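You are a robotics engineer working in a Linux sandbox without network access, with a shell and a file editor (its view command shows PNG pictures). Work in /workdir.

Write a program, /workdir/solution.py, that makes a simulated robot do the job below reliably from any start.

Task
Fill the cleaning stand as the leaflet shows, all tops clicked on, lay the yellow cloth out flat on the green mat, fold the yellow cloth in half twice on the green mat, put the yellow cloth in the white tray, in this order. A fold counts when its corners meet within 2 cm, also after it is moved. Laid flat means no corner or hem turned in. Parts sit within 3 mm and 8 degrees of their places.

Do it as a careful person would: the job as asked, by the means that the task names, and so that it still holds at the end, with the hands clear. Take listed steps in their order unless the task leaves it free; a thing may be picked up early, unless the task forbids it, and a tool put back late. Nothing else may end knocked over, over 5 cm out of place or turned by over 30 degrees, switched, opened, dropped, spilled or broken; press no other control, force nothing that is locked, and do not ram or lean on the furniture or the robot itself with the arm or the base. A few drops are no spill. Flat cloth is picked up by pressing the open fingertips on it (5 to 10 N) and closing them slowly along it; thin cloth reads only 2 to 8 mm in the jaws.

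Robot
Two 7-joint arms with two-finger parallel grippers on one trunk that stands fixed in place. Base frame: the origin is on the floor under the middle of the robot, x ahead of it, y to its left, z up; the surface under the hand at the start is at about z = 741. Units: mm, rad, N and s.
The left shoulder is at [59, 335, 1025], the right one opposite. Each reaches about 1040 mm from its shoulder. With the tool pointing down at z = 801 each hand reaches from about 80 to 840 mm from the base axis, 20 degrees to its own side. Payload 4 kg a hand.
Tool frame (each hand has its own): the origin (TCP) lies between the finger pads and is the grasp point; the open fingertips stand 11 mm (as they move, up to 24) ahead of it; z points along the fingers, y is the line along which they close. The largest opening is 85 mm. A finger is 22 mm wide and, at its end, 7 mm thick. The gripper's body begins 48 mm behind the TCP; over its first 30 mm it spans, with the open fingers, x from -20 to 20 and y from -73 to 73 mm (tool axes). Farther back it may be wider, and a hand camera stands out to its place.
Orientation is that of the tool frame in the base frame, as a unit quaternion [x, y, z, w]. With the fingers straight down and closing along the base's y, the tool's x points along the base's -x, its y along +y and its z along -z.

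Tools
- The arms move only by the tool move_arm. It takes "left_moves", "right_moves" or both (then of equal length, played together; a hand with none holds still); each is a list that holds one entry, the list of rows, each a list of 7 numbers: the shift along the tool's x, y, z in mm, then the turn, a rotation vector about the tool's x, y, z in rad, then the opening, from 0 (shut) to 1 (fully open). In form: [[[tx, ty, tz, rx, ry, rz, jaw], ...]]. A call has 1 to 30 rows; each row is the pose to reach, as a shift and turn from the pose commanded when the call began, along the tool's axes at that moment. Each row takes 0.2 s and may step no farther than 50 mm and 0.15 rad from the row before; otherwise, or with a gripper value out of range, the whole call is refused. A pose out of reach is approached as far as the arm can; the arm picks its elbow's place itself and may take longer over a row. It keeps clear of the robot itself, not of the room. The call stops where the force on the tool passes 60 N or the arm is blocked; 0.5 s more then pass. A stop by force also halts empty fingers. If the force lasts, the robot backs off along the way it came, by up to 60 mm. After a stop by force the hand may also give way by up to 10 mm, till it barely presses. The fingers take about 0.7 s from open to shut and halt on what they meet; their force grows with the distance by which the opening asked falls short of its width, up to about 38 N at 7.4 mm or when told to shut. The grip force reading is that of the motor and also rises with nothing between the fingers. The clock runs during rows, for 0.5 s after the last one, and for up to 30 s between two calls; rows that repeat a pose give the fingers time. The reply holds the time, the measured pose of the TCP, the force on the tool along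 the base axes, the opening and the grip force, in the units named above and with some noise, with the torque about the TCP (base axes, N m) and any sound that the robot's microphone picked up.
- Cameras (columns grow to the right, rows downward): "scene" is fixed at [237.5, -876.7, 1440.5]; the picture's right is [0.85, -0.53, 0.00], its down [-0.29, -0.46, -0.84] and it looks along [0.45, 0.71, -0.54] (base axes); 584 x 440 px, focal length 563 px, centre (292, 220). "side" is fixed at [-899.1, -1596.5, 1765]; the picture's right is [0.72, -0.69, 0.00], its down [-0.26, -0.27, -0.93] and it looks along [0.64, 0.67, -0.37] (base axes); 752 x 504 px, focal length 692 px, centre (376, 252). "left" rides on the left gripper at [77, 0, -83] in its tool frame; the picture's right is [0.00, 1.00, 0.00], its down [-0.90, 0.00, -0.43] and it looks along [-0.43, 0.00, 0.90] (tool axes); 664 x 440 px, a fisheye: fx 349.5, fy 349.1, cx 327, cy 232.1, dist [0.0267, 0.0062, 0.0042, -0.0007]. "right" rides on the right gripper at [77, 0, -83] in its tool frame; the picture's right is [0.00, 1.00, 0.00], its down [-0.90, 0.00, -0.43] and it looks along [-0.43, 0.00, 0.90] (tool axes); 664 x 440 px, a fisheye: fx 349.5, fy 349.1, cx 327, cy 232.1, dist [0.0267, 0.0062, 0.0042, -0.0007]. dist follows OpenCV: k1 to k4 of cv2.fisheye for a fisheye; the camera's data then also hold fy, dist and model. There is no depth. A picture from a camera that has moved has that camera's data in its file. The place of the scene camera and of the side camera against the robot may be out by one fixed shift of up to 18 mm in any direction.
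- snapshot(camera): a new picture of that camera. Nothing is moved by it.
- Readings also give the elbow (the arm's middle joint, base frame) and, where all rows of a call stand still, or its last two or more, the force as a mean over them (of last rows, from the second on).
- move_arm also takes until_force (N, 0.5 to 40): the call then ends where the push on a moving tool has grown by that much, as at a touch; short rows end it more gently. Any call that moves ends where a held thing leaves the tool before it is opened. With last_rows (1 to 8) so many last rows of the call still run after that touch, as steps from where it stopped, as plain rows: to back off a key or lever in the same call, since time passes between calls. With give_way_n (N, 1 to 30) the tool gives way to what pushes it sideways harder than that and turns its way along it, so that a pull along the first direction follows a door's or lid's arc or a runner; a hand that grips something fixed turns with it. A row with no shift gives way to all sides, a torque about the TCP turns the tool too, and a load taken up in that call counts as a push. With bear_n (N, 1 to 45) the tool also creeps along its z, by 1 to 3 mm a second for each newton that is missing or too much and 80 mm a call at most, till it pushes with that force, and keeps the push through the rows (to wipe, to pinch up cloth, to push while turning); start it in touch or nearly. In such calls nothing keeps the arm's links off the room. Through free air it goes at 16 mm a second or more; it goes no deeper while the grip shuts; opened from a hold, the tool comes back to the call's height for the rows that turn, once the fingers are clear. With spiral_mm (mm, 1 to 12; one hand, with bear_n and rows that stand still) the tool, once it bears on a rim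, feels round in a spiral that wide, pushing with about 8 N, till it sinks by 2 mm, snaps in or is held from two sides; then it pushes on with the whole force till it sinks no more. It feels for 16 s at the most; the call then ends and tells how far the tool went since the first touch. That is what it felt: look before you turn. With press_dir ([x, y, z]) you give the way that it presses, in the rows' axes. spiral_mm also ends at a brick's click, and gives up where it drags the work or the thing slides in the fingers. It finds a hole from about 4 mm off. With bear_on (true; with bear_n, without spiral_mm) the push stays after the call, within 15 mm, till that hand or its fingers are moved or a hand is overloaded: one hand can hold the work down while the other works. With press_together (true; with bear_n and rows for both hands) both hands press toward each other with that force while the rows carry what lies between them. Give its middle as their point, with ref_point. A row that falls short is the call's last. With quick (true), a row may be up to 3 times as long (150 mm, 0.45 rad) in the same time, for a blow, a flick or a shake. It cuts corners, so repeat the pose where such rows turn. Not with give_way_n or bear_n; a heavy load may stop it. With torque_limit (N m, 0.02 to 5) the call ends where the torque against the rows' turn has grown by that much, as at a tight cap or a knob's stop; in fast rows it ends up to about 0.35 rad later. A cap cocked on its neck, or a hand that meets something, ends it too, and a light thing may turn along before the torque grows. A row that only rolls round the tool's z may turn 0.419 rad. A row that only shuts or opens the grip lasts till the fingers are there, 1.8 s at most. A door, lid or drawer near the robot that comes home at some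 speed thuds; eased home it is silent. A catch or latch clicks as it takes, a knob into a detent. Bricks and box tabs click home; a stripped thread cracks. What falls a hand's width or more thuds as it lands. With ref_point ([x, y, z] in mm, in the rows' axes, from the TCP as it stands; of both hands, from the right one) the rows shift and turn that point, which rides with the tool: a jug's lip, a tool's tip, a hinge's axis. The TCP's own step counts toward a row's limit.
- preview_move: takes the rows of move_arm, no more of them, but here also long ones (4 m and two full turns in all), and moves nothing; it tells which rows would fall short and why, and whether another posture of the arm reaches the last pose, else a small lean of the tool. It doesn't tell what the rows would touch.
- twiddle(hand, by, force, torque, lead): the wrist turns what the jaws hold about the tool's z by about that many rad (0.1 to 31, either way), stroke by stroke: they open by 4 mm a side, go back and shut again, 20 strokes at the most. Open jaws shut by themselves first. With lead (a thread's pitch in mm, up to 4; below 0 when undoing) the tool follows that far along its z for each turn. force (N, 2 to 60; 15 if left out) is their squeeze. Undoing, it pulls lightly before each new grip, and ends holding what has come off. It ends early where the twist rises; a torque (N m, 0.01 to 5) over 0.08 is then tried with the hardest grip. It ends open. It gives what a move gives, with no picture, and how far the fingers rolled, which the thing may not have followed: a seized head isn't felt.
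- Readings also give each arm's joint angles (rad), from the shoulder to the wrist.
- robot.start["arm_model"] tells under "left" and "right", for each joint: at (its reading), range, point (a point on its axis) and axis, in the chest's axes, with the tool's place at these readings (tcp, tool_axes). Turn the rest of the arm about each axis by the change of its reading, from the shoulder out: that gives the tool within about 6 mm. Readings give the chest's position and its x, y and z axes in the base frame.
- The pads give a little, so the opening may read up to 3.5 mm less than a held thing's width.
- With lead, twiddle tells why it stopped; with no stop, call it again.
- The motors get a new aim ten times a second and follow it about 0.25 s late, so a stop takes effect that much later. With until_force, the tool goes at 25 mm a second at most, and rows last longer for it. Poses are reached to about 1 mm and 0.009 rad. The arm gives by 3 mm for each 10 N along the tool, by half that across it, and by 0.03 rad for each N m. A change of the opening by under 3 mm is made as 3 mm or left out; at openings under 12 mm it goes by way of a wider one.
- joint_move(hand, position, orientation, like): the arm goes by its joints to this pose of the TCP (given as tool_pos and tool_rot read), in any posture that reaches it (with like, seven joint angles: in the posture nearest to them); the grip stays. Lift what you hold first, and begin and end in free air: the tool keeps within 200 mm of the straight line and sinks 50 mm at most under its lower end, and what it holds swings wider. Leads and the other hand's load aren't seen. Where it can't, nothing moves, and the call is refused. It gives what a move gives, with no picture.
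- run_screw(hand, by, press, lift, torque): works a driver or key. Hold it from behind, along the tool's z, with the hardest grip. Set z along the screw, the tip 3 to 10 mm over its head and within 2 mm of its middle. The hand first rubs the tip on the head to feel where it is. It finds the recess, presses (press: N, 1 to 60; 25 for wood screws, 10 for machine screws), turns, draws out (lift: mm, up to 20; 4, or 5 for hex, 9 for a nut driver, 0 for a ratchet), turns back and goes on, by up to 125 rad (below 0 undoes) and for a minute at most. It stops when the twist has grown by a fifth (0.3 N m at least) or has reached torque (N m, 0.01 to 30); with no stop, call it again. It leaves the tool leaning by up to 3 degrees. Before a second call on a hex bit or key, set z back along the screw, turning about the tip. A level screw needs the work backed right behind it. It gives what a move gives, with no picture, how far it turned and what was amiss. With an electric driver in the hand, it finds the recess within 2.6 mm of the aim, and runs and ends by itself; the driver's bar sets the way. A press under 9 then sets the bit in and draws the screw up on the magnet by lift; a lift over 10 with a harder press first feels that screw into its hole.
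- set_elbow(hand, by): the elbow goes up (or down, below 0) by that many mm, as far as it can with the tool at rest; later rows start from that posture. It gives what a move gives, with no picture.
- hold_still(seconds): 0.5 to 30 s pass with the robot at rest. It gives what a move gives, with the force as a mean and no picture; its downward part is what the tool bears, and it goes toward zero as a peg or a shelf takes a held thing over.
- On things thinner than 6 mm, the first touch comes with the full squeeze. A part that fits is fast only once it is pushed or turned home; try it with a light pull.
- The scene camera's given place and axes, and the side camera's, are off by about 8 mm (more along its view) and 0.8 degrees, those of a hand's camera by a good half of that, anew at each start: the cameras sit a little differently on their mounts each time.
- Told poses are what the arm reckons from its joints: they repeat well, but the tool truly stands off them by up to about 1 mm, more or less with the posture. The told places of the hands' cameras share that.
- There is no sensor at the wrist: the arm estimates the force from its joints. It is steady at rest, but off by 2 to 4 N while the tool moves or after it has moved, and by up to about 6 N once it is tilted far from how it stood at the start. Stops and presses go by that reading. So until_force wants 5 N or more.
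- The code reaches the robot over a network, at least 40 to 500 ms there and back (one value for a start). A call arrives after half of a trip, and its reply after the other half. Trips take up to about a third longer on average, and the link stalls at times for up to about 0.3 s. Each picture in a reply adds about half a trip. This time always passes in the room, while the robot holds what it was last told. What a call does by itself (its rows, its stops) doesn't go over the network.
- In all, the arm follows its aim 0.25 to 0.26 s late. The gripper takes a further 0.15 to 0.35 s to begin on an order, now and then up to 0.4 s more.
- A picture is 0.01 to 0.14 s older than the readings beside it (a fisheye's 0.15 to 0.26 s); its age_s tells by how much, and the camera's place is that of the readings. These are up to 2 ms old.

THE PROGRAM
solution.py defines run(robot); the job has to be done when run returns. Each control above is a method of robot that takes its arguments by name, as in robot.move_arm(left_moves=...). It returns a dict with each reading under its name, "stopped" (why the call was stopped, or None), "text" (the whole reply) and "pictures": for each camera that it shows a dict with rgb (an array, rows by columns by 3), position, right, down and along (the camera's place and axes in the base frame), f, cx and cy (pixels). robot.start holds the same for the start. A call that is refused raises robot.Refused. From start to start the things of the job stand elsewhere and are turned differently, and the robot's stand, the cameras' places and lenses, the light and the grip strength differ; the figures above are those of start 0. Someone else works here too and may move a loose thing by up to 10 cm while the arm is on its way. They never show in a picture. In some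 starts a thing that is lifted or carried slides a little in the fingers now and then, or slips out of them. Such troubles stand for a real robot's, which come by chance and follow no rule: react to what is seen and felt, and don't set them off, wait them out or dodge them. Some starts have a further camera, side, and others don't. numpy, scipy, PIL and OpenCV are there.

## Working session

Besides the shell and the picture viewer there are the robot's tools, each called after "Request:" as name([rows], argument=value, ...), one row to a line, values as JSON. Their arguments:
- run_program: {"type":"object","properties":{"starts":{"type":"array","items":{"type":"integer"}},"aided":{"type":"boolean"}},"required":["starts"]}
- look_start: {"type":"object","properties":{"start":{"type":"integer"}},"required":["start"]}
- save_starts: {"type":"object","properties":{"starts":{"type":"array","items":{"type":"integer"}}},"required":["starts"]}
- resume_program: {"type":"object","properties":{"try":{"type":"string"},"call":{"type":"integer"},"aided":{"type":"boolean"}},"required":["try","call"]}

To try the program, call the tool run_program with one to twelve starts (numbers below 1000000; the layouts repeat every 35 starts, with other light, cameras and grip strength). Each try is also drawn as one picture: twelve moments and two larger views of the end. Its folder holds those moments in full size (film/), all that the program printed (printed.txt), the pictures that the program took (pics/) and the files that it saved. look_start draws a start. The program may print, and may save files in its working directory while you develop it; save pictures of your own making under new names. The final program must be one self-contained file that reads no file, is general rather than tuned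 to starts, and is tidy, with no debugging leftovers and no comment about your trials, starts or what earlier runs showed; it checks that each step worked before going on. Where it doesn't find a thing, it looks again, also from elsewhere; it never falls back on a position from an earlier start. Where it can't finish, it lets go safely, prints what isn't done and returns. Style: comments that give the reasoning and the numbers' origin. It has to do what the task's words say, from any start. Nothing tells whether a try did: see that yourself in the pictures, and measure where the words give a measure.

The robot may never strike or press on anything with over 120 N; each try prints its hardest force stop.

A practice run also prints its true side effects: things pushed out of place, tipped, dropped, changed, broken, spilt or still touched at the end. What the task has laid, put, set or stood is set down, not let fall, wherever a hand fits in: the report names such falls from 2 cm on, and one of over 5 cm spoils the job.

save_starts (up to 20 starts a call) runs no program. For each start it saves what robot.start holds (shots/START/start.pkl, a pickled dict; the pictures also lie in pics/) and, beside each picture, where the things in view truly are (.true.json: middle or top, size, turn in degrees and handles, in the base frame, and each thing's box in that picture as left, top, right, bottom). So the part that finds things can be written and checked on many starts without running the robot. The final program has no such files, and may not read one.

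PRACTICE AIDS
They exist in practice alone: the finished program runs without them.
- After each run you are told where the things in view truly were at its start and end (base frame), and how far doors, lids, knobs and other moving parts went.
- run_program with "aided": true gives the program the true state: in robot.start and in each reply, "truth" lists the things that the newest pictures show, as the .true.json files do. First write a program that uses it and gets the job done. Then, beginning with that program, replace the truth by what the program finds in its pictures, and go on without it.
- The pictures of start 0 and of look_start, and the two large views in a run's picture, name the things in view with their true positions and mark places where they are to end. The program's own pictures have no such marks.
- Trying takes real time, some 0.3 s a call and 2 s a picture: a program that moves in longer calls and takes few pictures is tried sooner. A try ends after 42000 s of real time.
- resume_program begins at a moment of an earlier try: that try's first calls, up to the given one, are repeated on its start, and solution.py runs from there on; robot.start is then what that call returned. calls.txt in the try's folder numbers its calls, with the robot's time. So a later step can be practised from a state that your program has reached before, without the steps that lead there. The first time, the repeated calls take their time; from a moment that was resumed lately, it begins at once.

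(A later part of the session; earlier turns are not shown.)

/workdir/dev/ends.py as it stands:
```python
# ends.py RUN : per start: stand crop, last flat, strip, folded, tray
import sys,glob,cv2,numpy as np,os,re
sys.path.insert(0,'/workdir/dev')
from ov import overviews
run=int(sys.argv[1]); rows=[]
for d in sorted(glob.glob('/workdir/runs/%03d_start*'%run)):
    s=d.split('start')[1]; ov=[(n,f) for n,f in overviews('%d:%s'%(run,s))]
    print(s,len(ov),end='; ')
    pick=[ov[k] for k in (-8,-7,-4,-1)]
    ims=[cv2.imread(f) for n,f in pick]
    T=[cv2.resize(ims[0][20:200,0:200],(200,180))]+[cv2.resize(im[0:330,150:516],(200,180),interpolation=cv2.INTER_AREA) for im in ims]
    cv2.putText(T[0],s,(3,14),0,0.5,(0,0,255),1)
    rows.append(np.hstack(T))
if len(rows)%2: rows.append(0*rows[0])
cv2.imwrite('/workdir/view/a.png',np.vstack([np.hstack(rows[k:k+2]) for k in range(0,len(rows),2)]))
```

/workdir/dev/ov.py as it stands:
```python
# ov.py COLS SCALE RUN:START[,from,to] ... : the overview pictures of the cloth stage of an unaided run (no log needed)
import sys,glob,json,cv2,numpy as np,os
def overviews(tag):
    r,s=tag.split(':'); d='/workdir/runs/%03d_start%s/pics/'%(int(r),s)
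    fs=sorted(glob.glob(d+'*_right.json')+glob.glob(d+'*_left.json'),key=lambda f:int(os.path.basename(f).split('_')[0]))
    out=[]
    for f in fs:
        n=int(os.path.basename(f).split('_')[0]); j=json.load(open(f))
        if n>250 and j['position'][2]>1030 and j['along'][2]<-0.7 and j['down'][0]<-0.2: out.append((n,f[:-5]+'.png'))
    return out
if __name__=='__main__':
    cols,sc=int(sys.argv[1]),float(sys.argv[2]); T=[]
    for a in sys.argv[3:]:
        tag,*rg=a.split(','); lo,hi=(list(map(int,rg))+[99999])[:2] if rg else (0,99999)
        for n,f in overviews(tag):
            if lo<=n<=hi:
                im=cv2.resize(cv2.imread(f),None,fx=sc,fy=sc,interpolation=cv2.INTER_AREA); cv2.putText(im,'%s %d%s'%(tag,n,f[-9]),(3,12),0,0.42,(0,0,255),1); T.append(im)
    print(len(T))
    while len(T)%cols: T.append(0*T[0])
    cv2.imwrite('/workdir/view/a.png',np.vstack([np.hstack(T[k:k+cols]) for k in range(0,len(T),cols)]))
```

View /workdir/view/a.png

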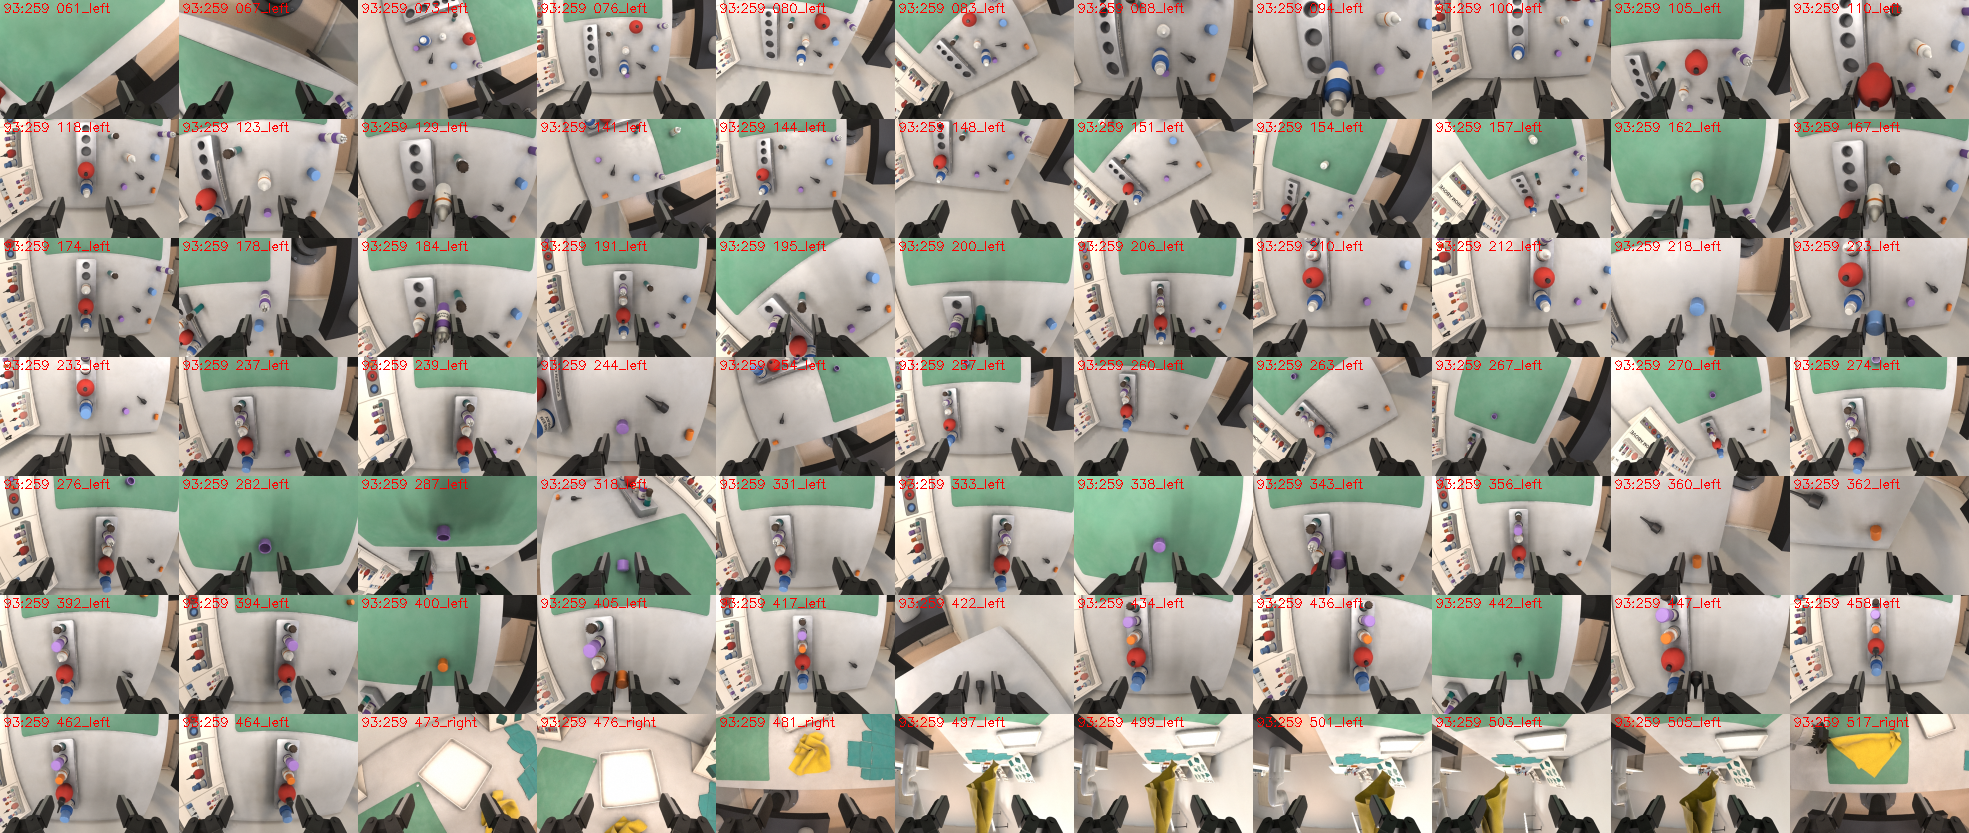

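Request:
run_program(starts=[268,269,270,271,272,273,274,275,276,277,278,279], aided=false)

```text
start 268: the program ran to its end; ended at 1387 s after 550 calls; force stops 0; side effects: none; picture: runs/094_start268/film.png
truly, at the start (base frame, mm): screen spray bottle middle [517.0, 191.0, 781.0], turned 61.0 degrees; dust blower bulb middle [480.0, 337.0, 778.0], turned 113.0 degrees; glue remover bottle middle [544.0, 317.0, 771.0], turned -52.0 degrees; swab tube middle [432.0, 444.0, 774.0], turned -113.0 degrees; lens brush middle [507.0, 243.0, 772.0], turned -63.0 degrees; spray cap middle [586.0, 366.0, 750.0], turned 15.0 degrees; blower nozzle middle [438.0, 237.0, 745.0], turned -33.0 degrees; dropper cap middle [483.0, 422.0, 746.0], turned 59.0 degrees; swab cap middle [534.0, 426.0, 746.0], turned 155.0 degrees; yellow cloth middle [443.0, -399.0, 756.0], its own corners [[528.0, -368.0, 738.0], [504.0, -449.0, 739.0], [367.0, -429.0, 738.0], [366.0, -291.0, 740.0]], 31% lying open; green mat top [589.0, -37.0, 739.0], turned -94.0 degrees; tray top [687.0, -427.0, 741.0], turned -80.0 degrees; cleaning stand middle [680.0, 288.0, 752.0], turned -94.0 degrees; white tray middle [687.0, -427.0, 750.0], turned -80.0 degrees
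truly, at the end (base frame, mm): screen spray bottle middle [685.0, 364.0, 789.0], turned 59.0 degrees; dust blower bulb middle [681.0, 310.0, 786.0], turned 104.0 degrees; glue remover bottle middle [679.0, 262.0, 779.0], turned -52.0 degrees; swab tube middle [675.0, 228.0, 782.0], turned -115.0 degrees; lens brush middle [674.0, 198.0, 780.0], turned -63.0 degrees; spray cap middle [685.0, 364.0, 824.0], turned 14.0 degrees; blower nozzle middle [681.0, 310.0, 839.0], turned 63.0 degrees; dropper cap middle [679.0, 262.0, 808.0], turned 57.0 degrees; swab cap middle [675.0, 228.0, 814.0], turned 108.0 degrees; yellow cloth middle [688.0, -426.0, 746.0], its own corners [[610.0, -371.0, 742.0], [607.0, -373.0, 748.0], [606.0, -370.0, 745.0], [609.0, -368.0, 744.0]], 25% lying open; green mat top [589.0, -37.0, 739.0], turned -94.0 degrees; tray top [687.0, -427.0, 741.0], turned -80.0 degrees; teal mailer left inner wall middle [486.0, -644.0, 739.0], turned to 0.0 degrees (shut 90.0, open 0.0); teal mailer left wall top middle [483.0, -681.0, 739.0], turned to 0.0 degrees (shut 90.0, open 0.0); teal mailer left front ear middle [381.0, -720.0, 739.0], turned to -0.0 degrees (shut 90.0, open 0.0); teal mailer left outer wall middle [481.0, -719.0, 739.0], turned to 0.0 degrees (shut 90.0, open 0.0)
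truly, parts that move: teal mailer left inner wall turns from 90 (shut) to 0 (open) degrees: 0 at the start, 0 to 0 on the way, 0 at the end; teal mailer left wall top turns from 90 (shut) to 0 (open) degrees: 0 at the start, 0 to 0 on the way, 0 at the end; teal mailer left front ear turns from 90 (shut) to 0 (open) degrees: -0 at the start, -0 to -0 on the way, -0 at the end; teal mailer left outer wall turns from 90 (shut) to 0 (open) degrees: 0 at the start, 0 to 0 on the way, 0 at the end; teal mailer left back ear turns from 90 (shut) to 0 (open) degrees: 0 at the start, 0 to 0 on the way, 0 at the end
Done.

start 269: the program ran to its end; ended at 1731 s after 761 calls; force stops 0; side effects: none; picture: runs/094_start269/film.png
truly, at the start (base frame, mm): screen spray bottle middle [530.0, 151.0, 779.0], turned 128.0 degrees; dust blower bulb middle [614.0, 171.0, 776.0], turned 180.0 degrees; glue remover bottle middle [645.0, 286.0, 769.0], turned 166.0 degrees; swab tube middle [469.0, 323.0, 772.0], turned -176.0 degrees; lens brush middle [596.0, 236.0, 770.0], turned -65.0 degrees; spray cap middle [543.0, 293.0, 748.0], turned 157.0 degrees; blower nozzle middle [574.0, 374.0, 743.0], turned -50.0 degrees; dropper cap middle [492.0, 240.0, 744.0], turned -107.0 degrees; swab cap middle [494.0, 368.0, 744.0], turned 27.0 degrees; yellow cloth middle [502.0, -446.0, 752.0], its own corners [[588.0, -443.0, 736.0], [538.0, -512.0, 736.0], [429.0, -439.0, 736.0], [463.0, -324.0, 736.0]], 30% lying open; green mat top [624.0, -89.0, 737.0], turned -94.0 degrees; tray top [759.0, -468.0, 739.0], turned -88.0 degrees; cleaning stand middle [718.0, 235.0, 750.0], turned -94.0 degrees
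truly, at the end (base frame, mm): screen spray bottle middle [724.0, 312.0, 787.0], turned 127.0 degrees; dust blower bulb middle [720.0, 259.0, 784.0], turned -179.0 degrees; glue remover bottle middle [715.0, 212.0, 777.0], turned 108.0 degrees; swab tube middle [714.0, 178.0, 780.0], turned -177.0 degrees; lens brush middle [711.0, 146.0, 778.0], turned -64.0 degrees; spray cap middle [724.0, 312.0, 822.0], turned 158.0 degrees; blower nozzle middle [720.0, 259.0, 837.0], turned 62.0 degrees; dropper cap middle [715.0, 212.0, 806.0], turned -110.0 degrees; swab cap middle [714.0, 178.0, 812.0], turned 24.0 degrees; yellow cloth middle [761.0, -466.0, 744.0], its own corners [[696.0, -392.0, 744.0], [698.0, -394.0, 748.0], [693.0, -399.0, 740.0], [693.0, -395.0, 742.0]], 25% lying open; green mat top [624.0, -89.0, 737.0], turned -94.0 degrees; tray top [759.0, -468.0, 739.0], turned -88.0 degrees; teal mailer left inner wall middle [515.0, -694.0, 737.0], turned to 0.0 degrees (shut 90.0, open 0.0); teal mailer left wall top middle [513.0, -731.0, 737.0], turned to 0.0 degrees (shut 90.0, open 0.0); teal mailer left front ear middle [410.0, -770.0, 737.0], turned to -0.0 degrees (shut 90.0, open 0.0); teal mailer left outer wall middle [510.0, -769.0, 737.0], turned to 0.0 degrees (shut 90.0, open 0.0)
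truly, parts that move: teal mailer left inner wall turns from 90 (shut) to 0 (open) degrees: 0 at the start, 0 to 0 on the way, 0 at the end; teal mailer left wall top turns from 90 (shut) to 0 (open) degrees: 0 at the start, 0 to 0 on the way, 0 at the end; teal mailer left front ear turns from 90 (shut) to 0 (open) degrees: -0 at the start, -0 to -0 on the way, -0 at the end; teal mailer left outer wall turns from 90 (shut) to 0 (open) degrees: 0 at the start, 0 to 0 on the way, 0 at the end; teal mailer left back ear turns from 90 (shut) to 0 (open) degrees: 0 at the start, 0 to 0 on the way, 0 at the end; teal mailer left lid wing turns from 90 (shut) to 0 (open) degrees: 0 at the start, 0 to 0 on the way, 0 at the end
Done.

start 270: the program ran to its end; ended at 1213 s after 541 calls; force stops 0; side effects: none; picture: runs/094_start270/film.png
truly, at the start (base frame, mm): screen spray bottle middle [477.0, 445.0, 793.0], turned -69.0 degrees; dust blower bulb middle [543.0, 496.0, 789.0], turned 159.0 degrees; glue remover bottle middle [481.0, 497.0, 782.0], turned -66.0 degrees; swab tube middle [497.0, 280.0, 785.0], turned 99.0 degrees; lens brush middle [540.0, 383.0, 783.0], turned -78.0 degrees; spray cap middle [408.0, 485.0, 761.0], turned 171.0 degrees; blower nozzle middle [446.0, 394.0, 756.0], turned -166.0 degrees; dropper cap middle [444.0, 287.0, 757.0], turned 41.0 degrees; swab cap middle [574.0, 421.0, 757.0], turned -74.0 degrees; yellow cloth middle [539.0, -369.0, 767.0], its own corners [[622.0, -345.0, 749.0], [588.0, -422.0, 751.0], [445.0, -393.0, 756.0], [466.0, -268.0, 749.0]], 27% lying open; green mat top [600.0, 44.0, 750.0], turned -86.0 degrees; tray top [923.0, -211.0, 752.0], turned -110.0 degrees; cleaning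 stand middle [646.0, 378.0, 763.0], turned -86.0 degrees
truly, at the end (base frame, mm): screen spray bottle middle [640.0, 453.0, 800.0], turned -71.0 degrees; dust blower bulb middle [645.0, 399.0, 797.0], turned 122.0 degrees; glue remover bottle middle [648.0, 352.0, 790.0], turned -66.0 degrees; swab tube middle [649.0, 318.0, 793.0], turned 98.0 degrees; lens brush middle [652.0, 287.0, 791.0], turned -77.0 degrees; spray cap middle [640.0, 453.0, 836.0], turned 171.0 degrees; blower nozzle middle [645.0, 399.0, 851.0], turned 80.0 degrees; dropper cap middle [648.0, 352.0, 819.0], turned 67.0 degrees; swab cap middle [649.0, 318.0, 826.0], turned -142.0 degrees; yellow cloth middle [921.0, -210.0, 757.0], its own corners [[870.0, -127.0, 753.0], [870.0, -130.0, 760.0], [867.0, -126.0, 756.0], [871.0, -124.0, 755.0]], 26% lying open; green mat top [600.0, 44.0, 750.0], turned -86.0 degrees; tray top [923.0, -211.0, 752.0], turned -110.0 degrees; teal mailer left inner wall middle [580.0, -571.0, 750.0], turned to 0.0 degrees (shut 90.0, open 0.0); teal mailer left front ear middle [486.0, -661.0, 750.0], turned to -0.0 degrees (shut 90.0, open 0.0); teal mailer left wall top middle [582.0, -608.0, 750.0], turned to 0.0 degrees (shut 90.0, open 0.0); teal mailer left outer wall middle [585.0, -646.0, 750.0], turned to 0.0 degrees (shut 90.0, open 0.0)
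truly, parts that move: teal mailer left inner wall turns from 90 (shut) to 0 (open) degrees: 0 at the start, 0 to 0 on the way, 0 at the end; teal mailer left front ear turns from 90 (shut) to 0 (open) degrees: -0 at the start, -0 to -0 on the way, -0 at the end; teal mailer left wall top turns from 90 (shut) to 0 (open) degrees: 0 at the start, 0 to 0 on the way, 0 at the end; teal mailer left outer wall turns from 90 (shut) to 0 (open) degrees: 0 at the start, 0 to 0 on the way, 0 at the end; teal mailer left back ear turns from 90 (shut) to 0 (open) degrees: 0 at the start, 0 to 0 on the way, 0 at the end; teal mailer left lid wing turns from 90 (shut) to 0 (open) degrees: 0 at the start, 0 to 0 on the way, 0 at the end
Done.

start 271: the program ran to its end; ended at 1591 s after 578 calls; force stops 0; side effects: none; picture: runs/094_start271/film.png
truly, at the start (base frame, mm): screen spray bottle middle [505.0, 259.0, 788.0], turned 94.0 degrees; dust blower bulb middle [520.0, 334.0, 785.0], turned 147.0 degrees; glue remover bottle middle [628.0, 276.0, 778.0], turned -144.0 degrees; swab tube middle [507.0, 428.0, 781.0], turned -96.0 degrees; lens brush middle [654.0, 330.0, 779.0], turned -65.0 degrees; spray cap middle [620.0, 462.0, 757.0], turned 35.0 degrees; blower nozzle middle [632.0, 403.0, 752.0], turned -165.0 degrees; dropper cap middle [632.0, 201.0, 753.0], turned -151.0 degrees; swab cap middle [532.0, 198.0, 753.0], turned -86.0 degrees; yellow cloth middle [461.0, -351.0, 762.0], its own corners [[542.0, -326.0, 745.0], [521.0, -417.0, 745.0], [383.0, -384.0, 745.0], [391.0, -241.0, 745.0]], 32% lying open; green mat top [625.0, -33.0, 746.0], turned -96.0 degrees; tray top [813.0, -400.0, 748.0], turned -59.0 degrees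; white tray middle [813.0, -400.0, 757.0], turned -59.0 degrees
truly, at the end (base frame, mm): screen spray bottle middle [736.0, 365.0, 796.0], turned 96.0 degrees; dust blower bulb middle [730.0, 312.0, 793.0], turned 146.0 degrees; glue remover bottle middle [726.0, 264.0, 786.0], turned -145.0 degrees; swab tube middle [721.0, 229.0, 789.0], turned -43.0 degrees; lens brush middle [719.0, 199.0, 787.0], turned -87.0 degrees; spray cap middle [736.0, 365.0, 831.0], turned 36.0 degrees; blower nozzle middle [730.0, 312.0, 846.0], turned -99.0 degrees; dropper cap middle [726.0, 264.0, 815.0], turned -100.0 degrees; swab cap middle [721.0, 229.0, 821.0], turned -84.0 degrees; yellow cloth middle [829.0, -394.0, 753.0], its own corners [[856.0, -300.0, 753.0], [850.0, -304.0, 755.0], [851.0, -296.0, 749.0], [853.0, -295.0, 751.0]], 26% lying open; green mat top [625.0, -33.0, 746.0], turned -96.0 degrees; tray top [813.0, -400.0, 748.0], turned -59.0 degrees; teal mailer left inner wall middle [500.0, -635.0, 746.0], turned to 0.0 degrees (shut 90.0, open 0.0); teal mailer left wall top middle [496.0, -672.0, 746.0], turned to 0.0 degrees (shut 90.0, open 0.0); teal mailer left front ear middle [393.0, -708.0, 746.0], turned to -0.0 degrees (shut 90.0, open 0.0); teal mailer left outer wall middle [493.0, -710.0, 746.0], turned to 0.0 degrees (shut 90.0, open 0.0)
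truly, parts that move: teal mailer left inner wall turns from 90 (shut) to 0 (open) degrees: 0 at the start, 0 to 0 on the way, 0 at the end; teal mailer left wall top turns from 90 (shut) to 0 (open) degrees: 0 at the start, 0 to 0 on the way, 0 at the end; teal mailer left front ear turns from 90 (shut) to 0 (open) degrees: -0 at the start, -0 to -0 on the way, -0 at the end; teal mailer left outer wall turns from 90 (shut) to 0 (open) degrees: 0 at the start, 0 to 0 on the way, 0 at the end; teal mailer left back ear turns from 90 (shut) to 0 (open) degrees: 0 at the start, 0 to 0 on the way, 0 at the end; teal mailer left lid wing turns from 90 (shut) to 0 (open) degrees: 0 at the start, 0 to 0 on the way, 0 at the end
Done.

start 272: the program ran to its end; ended at 1191 s after 516 calls; force stops 0; side effects: none; picture: runs/094_start272/film.png
truly, at the start (base frame, mm): screen spray bottle middle [545.0, 510.0, 777.0], turned 120.0 degrees; dust blower bulb middle [614.0, 278.0, 773.0], turned 90.0 degrees; glue remover bottle middle [459.0, 281.0, 767.0], turned 53.0 degrees; swab tube middle [430.0, 418.0, 770.0], turned 6.0 degrees; lens brush middle [581.0, 343.0, 767.0], turned -90.0 degrees; spray cap middle [527.0, 310.0, 746.0], turned 107.0 degrees; blower nozzle middle [530.0, 367.0, 741.0], turned 91.0 degrees; dropper cap middle [481.0, 418.0, 741.0], turned 18.0 degrees; swab cap middle [552.0, 250.0, 742.0], turned 144.0 degrees; yellow cloth middle [538.0, -331.0, 751.0], its own corners [[619.0, -307.0, 733.0], [587.0, -388.0, 734.0], [445.0, -349.0, 733.0], [489.0, -244.0, 733.0]], 26% lying open; green mat top [643.0, -2.0, 735.0], turned -89.0 degrees; tray top [773.0, -364.0, 737.0], turned -101.0 degrees; cleaning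 stand middle [711.0, 329.0, 748.0], turned -89.0 degrees
truly, at the end (base frame, mm): screen spray bottle middle [710.0, 404.0, 785.0], turned 119.0 degrees; dust blower bulb middle [710.0, 350.0, 781.0], turned 88.0 degrees; glue remover bottle middle [709.0, 303.0, 775.0], turned 54.0 degrees; swab tube middle [711.0, 268.0, 778.0], turned 5.0 degrees; lens brush middle [710.0, 238.0, 775.0], turned -90.0 degrees; spray cap middle [710.0, 404.0, 820.0], turned 106.0 degrees; blower nozzle middle [711.0, 350.0, 835.0], turned -101.0 degrees; dropper cap middle [709.0, 303.0, 803.0], turned -104.0 degrees; swab cap middle [711.0, 268.0, 810.0], turned 143.0 degrees; yellow cloth middle [770.0, -361.0, 741.0], its own corners [[707.0, -286.0, 737.0], [705.0, -291.0, 746.0], [704.0, -287.0, 740.0], [707.0, -285.0, 739.0]], 25% lying open; green mat top [643.0, -2.0, 735.0], turned -89.0 degrees; tray top [773.0, -364.0, 737.0], turned -101.0 degrees; teal mailer left inner wall middle [585.0, -614.0, 734.0], turned to 0.0 degrees (shut 90.0, open 0.0); teal mailer left front ear middle [486.0, -698.0, 734.0], turned to -0.0 degrees (shut 90.0, open 0.0); teal mailer left wall top middle [585.0, -651.0, 734.0], turned to 0.0 degrees (shut 90.0, open 0.0); teal mailer left outer wall middle [586.0, -689.0, 734.0], turned to 0.0 degrees (shut 90.0, open 0.0)
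truly, parts that move: teal mailer left inner wall turns from 90 (shut) to 0 (open) degrees: 0 at the start, 0 to 0 on the way, 0 at the end; teal mailer left front ear turns from 90 (shut) to 0 (open) degrees: -0 at the start, -0 to -0 on the way, -0 at the end; teal mailer left wall top turns from 90 (shut) to 0 (open) degrees: 0 at the start, 0 to 0 on the way, 0 at the end; teal mailer left outer wall turns from 90 (shut) to 0 (open) degrees: 0 at the start, 0 to 0 on the way, 0 at the end; teal mailer left back ear turns from 90 (shut) to 0 (open) degrees: 0 at the start, 0 to 0 on the way, 0 at the end; teal mailer left lid wing turns from 90 (shut) to 0 (open) degrees: 0 at the start, 0 to 0 on the way, 0 at the end
Done.

start 273: the program ran to its end; ended at 1562 s after 639 calls; force stops 0; side effects: none; picture: runs/094_start273/film.png
truly, at the start (base frame, mm): screen spray bottle middle [507.0, 320.0, 793.0], turned -172.0 degrees; dust blower bulb middle [643.0, 497.0, 788.0], turned 62.0 degrees; glue remover bottle middle [489.0, 378.0, 782.0], turned 20.0 degrees; swab tube middle [513.0, 591.0, 785.0], turned 7.0 degrees; lens brush middle [533.0, 376.0, 782.0], turned -110.0 degrees; spray cap middle [555.0, 422.0, 761.0], turned 27.0 degrees; blower nozzle middle [600.0, 420.0, 756.0], turned -99.0 degrees; dropper cap middle [430.0, 408.0, 756.0], turned -12.0 degrees; swab cap middle [620.0, 331.0, 757.0], turned -19.0 degrees; yellow cloth middle [556.0, -256.0, 765.0], its own corners [[627.0, -203.0, 749.0], [643.0, -284.0, 749.0], [490.0, -321.0, 749.0], [459.0, -178.0, 749.0]], 32% lying open; green mat top [636.0, 101.0, 750.0], turned -92.0 degrees; tray top [833.0, -263.0, 752.0], turned -75.0 degrees; cleaning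 stand middle [718.0, 428.0, 763.0], turned -92.0 degrees
truly, at the end (base frame, mm): screen spray bottle middle [720.0, 505.0, 800.0], turned 177.0 degrees; dust blower bulb middle [718.0, 452.0, 796.0], turned 84.0 degrees; glue remover bottle middle [717.0, 405.0, 790.0], turned -25.0 degrees; swab tube middle [716.0, 369.0, 793.0], turned 7.0 degrees; lens brush middle [714.0, 340.0, 790.0], turned 97.0 degrees; spray cap middle [720.0, 505.0, 835.0], turned -27.0 degrees; blower nozzle middle [718.0, 452.0, 850.0], turned -107.0 degrees; dropper cap middle [717.0, 405.0, 818.0], turned -53.0 degrees; swab cap middle [716.0, 369.0, 825.0], turned -137.0 degrees; yellow cloth middle [835.0, -256.0, 757.0], its own corners [[758.0, -203.0, 753.0], [755.0, -200.0, 758.0], [752.0, -200.0, 756.0], [755.0, -200.0, 755.0]], 25% lying open; green mat top [636.0, 101.0, 750.0], turned -92.0 degrees; tray top [833.0, -263.0, 752.0], turned -75.0 degrees; teal mailer left front ear middle [446.0, -587.0, 749.0], turned to -0.0 degrees (shut 90.0, open 0.0); teal mailer left inner wall middle [549.0, -508.0, 749.0], turned to 0.0 degrees (shut 90.0, open 0.0); teal mailer left wall top middle [548.0, -545.0, 749.0], turned to 0.0 degrees (shut 90.0, open 0.0); teal mailer left outer wall middle [546.0, -583.0, 749.0], turned to 0.0 degrees (shut 90.0, open 0.0)
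truly, parts that move: teal mailer left front ear turns from 90 (shut) to 0 (open) degrees: -0 at the start, -0 to -0 on the way, -0 at the end; teal mailer left inner wall turns from 90 (shut) to 0 (open) degrees: 0 at the start, 0 to 0 on the way, 0 at the end; teal mailer left wall top turns from 90 (shut) to 0 (open) degrees: 0 at the start, 0 to 0 on the way, 0 at the end; teal mailer left outer wall turns from 90 (shut) to 0 (open) degrees: 0 at the start, 0 to 0 on the way, 0 at the end; teal mailer left back ear turns from 90 (shut) to 0 (open) degrees: 0 at the start, 0 to 0 on the way, 0 at the end; teal mailer left lid wing turns from 90 (shut) to 0 (open) degrees: 0 at the start, 0 to 0 on the way, 0 at the end; teal mailer front wall turns from 90 (shut) to 0 (open) degrees: 0 at the start, 0 to 0 on the way, 0 at the end
Done.

start 274: the program ran to its end; ended at 1298 s after 570 calls; force stops 0; side effects: none; picture: runs/094_start274/film.png
truly, at the start (base frame, mm): screen spray bottle middle [560.0, 422.0, 792.0], turned -122.0 degrees; dust blower bulb middle [367.0, 205.0, 788.0], turned 138.0 degrees; glue remover bottle middle [454.0, 434.0, 782.0], turned 0.0 degrees; swab tube middle [522.0, 200.0, 785.0], turned -94.0 degrees; lens brush middle [425.0, 263.0, 782.0], turned -134.0 degrees; spray cap middle [603.0, 248.0, 761.0], turned 43.0 degrees; blower nozzle middle [588.0, 331.0, 756.0], turned 163.0 degrees; dropper cap middle [470.0, 222.0, 757.0], turned 84.0 degrees; swab cap middle [470.0, 387.0, 757.0], turned -40.0 degrees; yellow cloth middle [444.0, -417.0, 765.0], its own corners [[529.0, -385.0, 749.0], [506.0, -467.0, 750.0], [374.0, -437.0, 749.0], [349.0, -326.0, 749.0]], 31% lying open; green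 mat top [570.0, -34.0, 750.0], turned -96.0 degrees; tray top [756.0, -412.0, 752.0], turned -107.0 degrees; cleaning stand middle [675.0, 287.0, 763.0], turned -96.0 degrees; white tray middle [756.0, -412.0, 760.0], turned -107.0 degrees
truly, at the end (base frame, mm): screen spray bottle middle [684.0, 363.0, 800.0], turned -122.0 degrees; dust blower bulb middle [678.0, 310.0, 796.0], turned 141.0 degrees; glue remover bottle middle [672.0, 263.0, 790.0], turned 2.0 degrees; swab tube middle [668.0, 228.0, 793.0], turned -94.0 degrees; lens brush middle [664.0, 198.0, 790.0], turned -134.0 degrees; spray cap middle [684.0, 363.0, 835.0], turned -37.0 degrees; blower nozzle middle [678.0, 310.0, 850.0], turned -114.0 degrees; dropper cap middle [672.0, 263.0, 819.0], turned 63.0 degrees; swab cap middle [668.0, 228.0, 825.0], turned -42.0 degrees; yellow cloth middle [749.0, -410.0, 757.0], its own corners [[689.0, -332.0, 753.0], [686.0, -338.0, 759.0], [686.0, -335.0, 758.0], [690.0, -333.0, 754.0]], 25% lying open; green mat top [570.0, -34.0, 750.0], turned -96.0 degrees; tray top [756.0, -412.0, 752.0], turned -107.0 degrees; teal mailer left inner wall middle [440.0, -635.0, 749.0], turned to 0.0 degrees (shut 90.0, open 0.0); teal mailer left wall top middle [436.0, -672.0, 749.0], turned to 0.0 degrees (shut 90.0, open 0.0); teal mailer left outer wall middle [432.0, -710.0, 749.0], turned to 0.0 degrees (shut 90.0, open 0.0); teal mailer left front ear middle [332.0, -707.0, 749.0], turned to -0.0 degrees (shut 90.0, open 0.0)
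truly, parts that move: teal mailer left inner wall turns from 90 (shut) to 0 (open) degrees: 0 at the start, 0 to 0 on the way, 0 at the end; teal mailer left wall top turns from 90 (shut) to 0 (open) degrees: 0 at the start, 0 to 0 on the way, 0 at the end; teal mailer left outer wall turns from 90 (shut) to 0 (open) degrees: 0 at the start, 0 to 0 on the way, 0 at the end; teal mailer left front ear turns from 90 (shut) to 0 (open) degrees: -0 at the start, -0 to -0 on the way, -0 at the end; teal mailer left back ear turns from 90 (shut) to 0 (open) degrees: 0 at the start, 0 to 0 on the way, 0 at the end; teal mailer left lid wing turns from 90 (shut) to 0 (open) degrees: 0 at the start, 0 to 0 on the way, 0 at the end
Done.

start 275: the program ran to its end; ended at 1442 s after 579 calls; force stops 0; side effects: none; picture: runs/094_start275/film.png
truly, at the start (base frame, mm): screen spray bottle middle [368.0, 294.0, 791.0], turned 98.0 degrees; dust blower bulb middle [471.0, 392.0, 788.0], turned -80.0 degrees; glue remover bottle middle [567.0, 281.0, 781.0], turned 156.0 degrees; swab tube middle [506.0, 281.0, 784.0], turned -24.0 degrees; lens brush middle [462.0, 289.0, 782.0], turned -61.0 degrees; spray cap middle [529.0, 404.0, 760.0], turned -82.0 degrees; blower nozzle middle [706.0, 435.0, 755.0], turned 137.0 degrees; dropper cap middle [482.0, 476.0, 756.0], turned -176.0 degrees; swab cap middle [349.0, 404.0, 756.0], turned -161.0 degrees; yellow cloth middle [533.0, -325.0, 765.0], its own corners [[613.0, -289.0, 748.0], [596.0, -372.0, 749.0], [455.0, -341.0, 748.0], [435.0, -233.0, 748.0]], 29% lying open; green mat top [569.0, 17.0, 749.0], turned -88.0 degrees; tray top [865.0, -278.0, 751.0], turned -65.0 degrees;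 cleaning stand middle [627.0, 350.0, 762.0], turned -88.0 degrees
truly, at the end (base frame, mm): screen spray bottle middle [623.0, 424.0, 799.0], turned 101.0 degrees; dust blower bulb middle [626.0, 371.0, 796.0], turned -82.0 degrees; glue remover bottle middle [627.0, 324.0, 789.0], turned 78.0 degrees; swab tube middle [629.0, 289.0, 792.0], turned -60.0 degrees; lens brush middle [629.0, 259.0, 790.0], turned -62.0 degrees; spray cap middle [623.0, 424.0, 834.0], turned -59.0 degrees; blower nozzle middle [626.0, 371.0, 850.0], turned -130.0 degrees; dropper cap middle [627.0, 324.0, 818.0], turned -102.0 degrees; swab cap middle [629.0, 289.0, 824.0], turned -162.0 degrees; yellow cloth middle [858.0, -274.0, 756.0], its own corners [[768.0, -236.0, 752.0], [770.0, -237.0, 757.0], [769.0, -235.0, 756.0], [766.0, -234.0, 754.0]], 25% lying open; green mat top [569.0, 17.0, 749.0], turned -88.0 degrees; tray top [865.0, -278.0, 751.0], turned -65.0 degrees; teal mailer left inner wall middle [527.0, -596.0, 749.0], turned to 0.0 degrees (shut 90.0, open 0.0); teal mailer left wall top middle [529.0, -634.0, 749.0], turned to 0.0 degrees (shut 90.0, open 0.0); teal mailer left front ear middle [431.0, -683.0, 749.0], turned to -0.0 degrees (shut 90.0, open 0.0); teal mailer left outer wall middle [530.0, -672.0, 749.0], turned to 0.0 degrees (shut 90.0, open 0.0)
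truly, parts that move: teal mailer left inner wall turns from 90 (shut) to 0 (open) degrees: 0 at the start, 0 to 0 on the way, 0 at the end; teal mailer left wall top turns from 90 (shut) to 0 (open) degrees: 0 at the start, 0 to 0 on the way, 0 at the end; teal mailer left front ear turns from 90 (shut) to 0 (open) degrees: -0 at the start, -0 to -0 on the way, -0 at the end; teal mailer left outer wall turns from 90 (shut) to 0 (open) degrees: 0 at the start, 0 to 0 on the way, 0 at the end; teal mailer left back ear turns from 90 (shut) to 0 (open) degrees: 0 at the start, 0 to 0 on the way, 0 at the end; teal mailer left lid wing turns from 90 (shut) to 0 (open) degrees: 0 at the start, 0 to 0 on the way, 0 at the end
Done.

start 276: the program ran to its end; ended at 1212 s after 533 calls; force stops 0; side effects: none; picture: runs/094_start276/film.png
truly, at the start (base frame, mm): screen spray bottle middle [634.0, 449.0, 775.0], turned 47.0 degrees; dust blower bulb middle [565.0, 268.0, 771.0], turned -134.0 degrees; glue remover bottle middle [541.0, 428.0, 764.0], turned -150.0 degrees; swab tube middle [496.0, 208.0, 767.0], turned -5.0 degrees; lens brush middle [422.0, 227.0, 765.0], turned -124.0 degrees; spray cap middle [473.0, 276.0, 743.0], turned 9.0 degrees; blower nozzle middle [560.0, 354.0, 738.0], turned -169.0 degrees; dropper cap middle [426.0, 284.0, 739.0], turned 167.0 degrees; swab cap middle [605.0, 183.0, 739.0], turned -158.0 degrees; yellow cloth middle [481.0, -411.0, 748.0], its own corners [[559.0, -376.0, 731.0], [530.0, -453.0, 731.0], [403.0, -446.0, 731.0], [385.0, -319.0, 731.0]], 30% lying open; green mat top [589.0, -32.0, 732.0], turned -91.0 degrees; tray top [753.0, -380.0, 734.0], turned -91.0 degrees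; cleaning stand middle [663.0, 297.0, 745.0], turned -91.0 degrees
truly, at the end (base frame, mm): screen spray bottle middle [663.0, 373.0, 782.0], turned 46.0 degrees; dust blower bulb middle [663.0, 319.0, 779.0], turned -138.0 degrees; glue remover bottle middle [662.0, 273.0, 772.0], turned -150.0 degrees; swab tube middle [661.0, 237.0, 775.0], turned -2.0 degrees; lens brush middle [661.0, 207.0, 773.0], turned -124.0 degrees; spray cap middle [663.0, 373.0, 818.0], turned -39.0 degrees; blower nozzle middle [663.0, 319.0, 833.0], turned -135.0 degrees; dropper cap middle [662.0, 273.0, 801.0], turned 62.0 degrees; swab cap middle [661.0, 237.0, 808.0], turned -107.0 degrees; yellow cloth middle [754.0, -376.0, 738.0], its own corners [[688.0, -309.0, 735.0], [683.0, -307.0, 742.0], [682.0, -306.0, 739.0], [687.0, -306.0, 737.0]], 26% lying open; green mat top [589.0, -32.0, 732.0], turned -91.0 degrees; tray top [753.0, -380.0, 734.0], turned -91.0 degrees; teal mailer left inner wall middle [517.0, -643.0, 732.0], turned to 0.0 degrees (shut 90.0, open 0.0); teal mailer left wall top middle [517.0, -680.0, 732.0], turned to 0.0 degrees (shut 90.0, open 0.0); teal mailer left front ear middle [417.0, -725.0, 732.0], turned to -0.0 degrees (shut 90.0, open 0.0); teal mailer left outer wall middle [516.0, -718.0, 732.0], turned to 0.0 degrees (shut 90.0, open 0.0)
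truly, parts that move: teal mailer left inner wall turns from 90 (shut) to 0 (open) degrees: 0 at the start, 0 to 0 on the way, 0 at the end; teal mailer left wall top turns from 90 (shut) to 0 (open) degrees: 0 at the start, 0 to 0 on the way, 0 at the end; teal mailer left front ear turns from 90 (shut) to 0 (open) degrees: -0 at the start, -0 to -0 on the way, -0 at the end; teal mailer left outer wall turns from 90 (shut) to 0 (open) degrees: 0 at the start, 0 to 0 on the way, 0 at the end; teal mailer left back ear turns from 90 (shut) to 0 (open) degrees: 0 at the start, 0 to 0 on the way, 0 at the end
Done.

start 277: the program ran to its end; ended at 1632 s after 667 calls; force stops 0; side effects: none; picture: runs/094_start277/film.png
truly, at the start (base frame, mm): screen spray bottle middle [593.0, 341.0, 786.0], turned 99.0 degrees; dust blower bulb middle [525.0, 439.0, 782.0], turned -130.0 degrees; glue remover bottle middle [457.0, 368.0, 776.0], turned 56.0 degrees; swab tube middle [595.0, 527.0, 779.0], turned -78.0 degrees; lens brush middle [542.0, 376.0, 776.0], turned -104.0 degrees; spray cap middle [526.0, 291.0, 755.0], turned 118.0 degrees; blower nozzle middle [395.0, 513.0, 750.0], turned 133.0 degrees; dropper cap middle [454.0, 299.0, 750.0], turned -128.0 degrees; swab cap middle [536.0, 505.0, 751.0], turned -34.0 degrees; yellow cloth middle [614.0, -365.0, 761.0], its own corners [[692.0, -355.0, 752.0], [657.0, -426.0, 744.0], [547.0, -355.0, 744.0], [625.0, -260.0, 745.0]], 24% lying open; green mat top [661.0, 55.0, 744.0], turned -84.0 degrees; tray top [869.0, -291.0, 746.0], turned -93.0 degrees; cleaning stand middle [694.0, 391.0, 757.0], turned -84.0 degrees
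truly, at the end (base frame, mm): screen spray bottle middle [685.0, 462.0, 794.0], turned 99.0 degrees; dust blower bulb middle [692.0, 410.0, 790.0], turned -131.0 degrees; glue remover bottle middle [698.0, 362.0, 784.0], turned 54.0 degrees; swab tube middle [701.0, 328.0, 787.0], turned -79.0 degrees; lens brush middle [705.0, 298.0, 784.0], turned -105.0 degrees; spray cap middle [685.0, 462.0, 829.0], turned -37.0 degrees; blower nozzle middle [692.0, 410.0, 844.0], turned -96.0 degrees; dropper cap middle [698.0, 362.0, 812.0], turned 176.0 degrees; swab cap middle [701.0, 328.0, 819.0], turned -36.0 degrees; yellow cloth middle [855.0, -289.0, 750.0], its own corners [[780.0, -226.0, 748.0], [780.0, -224.0, 750.0], [781.0, -229.0, 752.0], [778.0, -224.0, 746.0]], 26% lying open; green mat top [661.0, 55.0, 744.0], turned -84.0 degrees; tray top [869.0, -291.0, 746.0], turned -93.0 degrees; teal mailer left front ear middle [576.0, -654.0, 743.0], turned to -0.0 degrees (shut 90.0, open 0.0); teal mailer left inner wall middle [666.0, -560.0, 743.0], turned to 0.0 degrees (shut 90.0, open 0.0); teal mailer left wall top middle [670.0, -597.0, 743.0], turned to 0.0 degrees (shut 90.0, open 0.0); teal mailer left outer wall middle [674.0, -635.0, 743.0], turned to 0.0 degrees (shut 90.0, open 0.0)
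truly, parts that move: teal mailer left front ear turns from 90 (shut) to 0 (open) degrees: -0 at the start, -0 to -0 on the way, -0 at the end; teal mailer left inner wall turns from 90 (shut) to 0 (open) degrees: 0 at the start, 0 to 0 on the way, 0 at the end; teal mailer left wall top turns from 90 (shut) to 0 (open) degrees: 0 at the start, 0 to 0 on the way, 0 at the end; teal mailer left outer wall turns from 90 (shut) to 0 (open) degrees: 0 at the start, 0 to 0 on the way, 0 at the end; teal mailer left back ear turns from 90 (shut) to 0 (open) degrees: 0 at the start, 0 to 0 on the way, 0 at the end; teal mailer left lid wing turns from 90 (shut) to 0 (open) degrees: 0 at the start, 0 to 0 on the way, 0 at the end
Done.

start 278: the program ran to its end; ended at 6175 s after 2469 calls; force stops 0; side effects: none; picture: runs/094_start278/film.png
truly, at the start (base frame, mm): screen spray bottle middle [467.0, 250.0, 791.0], turned 106.0 degrees; dust blower bulb middle [557.0, 433.0, 787.0], turned -5.0 degrees; glue remover bottle middle [591.0, 252.0, 781.0], turned -16.0 degrees; swab tube middle [411.0, 246.0, 757.0], turned 5.0 degrees; lens brush middle [375.0, 246.0, 781.0], turned -68.0 degrees; spray cap middle [342.0, 424.0, 760.0], turned -7.0 degrees; blower nozzle middle [483.0, 391.0, 755.0], turned -107.0 degrees; dropper cap middle [394.0, 306.0, 755.0], turned 123.0 degrees; swab cap middle [546.0, 319.0, 756.0], turned 100.0 degrees; yellow cloth middle [488.0, -317.0, 763.0], its own corners [[574.0, -292.0, 748.0], [544.0, -372.0, 748.0], [419.0, -341.0, 748.0], [420.0, -204.0, 748.0]], 32% lying open; green mat top [591.0, 12.0, 749.0], turned -87.0 degrees; tray top [843.0, -313.0, 751.0], turned -92.0 degrees; cleaning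 stand middle [642.0, 345.0, 762.0], turned -87.0 degrees
truly, at the end (base frame, mm): screen spray bottle middle [637.0, 419.0, 799.0], turned 76.0 degrees; dust blower bulb middle [640.0, 366.0, 795.0], turned -30.0 degrees; glue remover bottle middle [642.0, 318.0, 789.0], turned -106.0 degrees; swab tube middle [644.0, 285.0, 792.0], turned -149.0 degrees; lens brush middle [646.0, 254.0, 789.0], turned -69.0 degrees; spray cap middle [637.0, 419.0, 834.0], turned -8.0 degrees; blower nozzle middle [640.0, 366.0, 849.0], turned 80.0 degrees; dropper cap middle [642.0, 318.0, 817.0], turned 41.0 degrees; swab cap middle [644.0, 285.0, 824.0], turned 99.0 degrees; yellow cloth middle [843.0, -296.0, 757.0], its own corners [[796.0, -214.0, 763.0], [799.0, -226.0, 765.0], [784.0, -212.0, 752.0], [785.0, -213.0, 753.0]], 26% lying open; green mat top [591.0, 12.0, 749.0], turned -87.0 degrees; tray top [843.0, -313.0, 751.0], turned -92.0 degrees; teal mailer left inner wall middle [563.0, -603.0, 748.0], turned to 0.0 degrees (shut 90.0, open 0.0); teal mailer left front ear middle [469.0, -692.0, 748.0], turned to -0.0 degrees (shut 90.0, open 0.0); teal mailer left wall top middle [565.0, -640.0, 748.0], turned to 0.0 degrees (shut 90.0, open 0.0); teal mailer left outer wall middle [568.0, -678.0, 748.0], turned to 0.0 degrees (shut 90.0, open 0.0)
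truly, parts that move: teal mailer left inner wall turns from 90 (shut) to 0 (open) degrees: 0 at the start, 0 to 0 on the way, 0 at the end; teal mailer left front ear turns from 90 (shut) to 0 (open) degrees: -0 at the start, -0 to -0 on the way, -0 at the end; teal mailer left wall top turns from 90 (shut) to 0 (open) degrees: 0 at the start, 0 to 0 on the way, 0 at the end; teal mailer left outer wall turns from 90 (shut) to 0 (open) degrees: 0 at the start, 0 to 0 on the way, 0 at the end; teal mailer left back ear turns from 90 (shut) to 0 (open) degrees: 0 at the start, 0 to 0 on the way, 0 at the end; teal mailer left lid wing turns from 90 (shut) to 0 (open) degrees: 0 at the start, 0 to 0 on the way, 0 at the end
Done.

start 279: the program ran to its end; ended at 1290 s after 538 calls; force stops 0; side effects: none; picture: runs/094_start279/film.png
truly, at the start (base frame, mm): screen spray bottle middle [358.0, 433.0, 793.0], turned 78.0 degrees; dust blower bulb middle [351.0, 515.0, 790.0], turned 54.0 degrees; glue remover bottle middle [548.0, 365.0, 783.0], turned -46.0 degrees; swab tube middle [351.0, 345.0, 786.0], turned 133.0 degrees; lens brush middle [415.0, 354.0, 784.0], turned -101.0 degrees; spray cap middle [429.0, 510.0, 762.0], turned 168.0 degrees; blower nozzle middle [544.0, 459.0, 757.0], turned -99.0 degrees; dropper cap middle [487.0, 334.0, 758.0], turned 158.0 degrees; swab cap middle [424.0, 394.0, 758.0], turned -18.0 degrees; yellow cloth middle [528.0, -239.0, 767.0], its own corners [[609.0, -187.0, 750.0], [599.0, -276.0, 751.0], [468.0, -269.0, 751.0], [416.0, -164.0, 750.0]], 30% lying open; green mat top [576.0, 101.0, 751.0], turned -85.0 degrees; tray top [802.0, -235.0, 753.0], turned -68.0 degrees; cleaning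 stand middle [619.0, 436.0, 764.0], turned -85.0 degrees
truly, at the end (base frame, mm): screen spray bottle middle [614.0, 511.0, 801.0], turned 78.0 degrees; dust blower bulb middle [618.0, 459.0, 798.0], turned 52.0 degrees; glue remover bottle middle [621.0, 411.0, 791.0], turned -46.0 degrees; swab tube middle [623.0, 376.0, 794.0], turned 151.0 degrees; lens brush middle [625.0, 345.0, 792.0], turned -101.0 degrees; spray cap middle [614.0, 511.0, 836.0], turned 169.0 degrees; blower nozzle middle [618.0, 459.0, 852.0], turned 79.0 degrees; dropper cap middle [621.0, 411.0, 820.0], turned 78.0 degrees; swab cap middle [623.0, 376.0, 826.0], turned -18.0 degrees; yellow cloth middle [797.0, -233.0, 758.0], its own corners [[708.0, -196.0, 754.0], [705.0, -200.0, 759.0], [705.0, -200.0, 757.0], [706.0, -194.0, 756.0]], 25% lying open; green mat top [576.0, 101.0, 751.0], turned -85.0 degrees; tray top [802.0, -235.0, 753.0], turned -68.0 degrees; teal mailer left front ear middle [469.0, -605.0, 751.0], turned to -0.0 degrees (shut 90.0, open 0.0); teal mailer left inner wall middle [562.0, -514.0, 751.0], turned to 0.0 degrees (shut 90.0, open 0.0); teal mailer left wall top middle [565.0, -551.0, 751.0], turned to 0.0 degrees (shut 90.0, open 0.0); teal mailer left outer wall middle [568.0, -589.0, 751.0], turned to 0.0 degrees (shut 90.0, open 0.0)
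truly, parts that move: teal mailer left front ear turns from 90 (shut) to 0 (open) degrees: -0 at the start, -0 to -0 on the way, -0 at the end; teal mailer left inner wall turns from 90 (shut) to 0 (open) degrees: 0 at the start, 0 to 0 on the way, 0 at the end; teal mailer left wall top turns from 90 (shut) to 0 (open) degrees: 0 at the start, 0 to 0 on the way, 0 at the end; teal mailer left outer wall turns from 90 (shut) to 0 (open) degrees: 0 at the start, 0 to 0 on the way, 0 at the end; teal mailer front wall turns from 90 (shut) to 0 (open) degrees: 0 at the start, 0 to 0 on the way, 0 at the end; teal mailer left back ear turns from 90 (shut) to 0 (open) degrees: 0 at the start, 0 to 0 on the way, 0 at the end; teal mailer left lid wing turns from 90 (shut) to 0 (open) degrees: 0 at the start, 0 to 0 on the way, 0 at the end
Done.
```

```bash
cd /workdir && cmp solution.py dev/solution_r93.py && echo same && python3 dev/ends.py 94 && ls | head -50
```

```text
same
268 14; 269 19; 270 14; 271 15; 272 14; 273 16; 274 16; 275 15; 276 14; 277 17; 278 81; 279 14; NOTES.md
__pycache__
dev
pics
runs
shots
solution.py
start0
view
```

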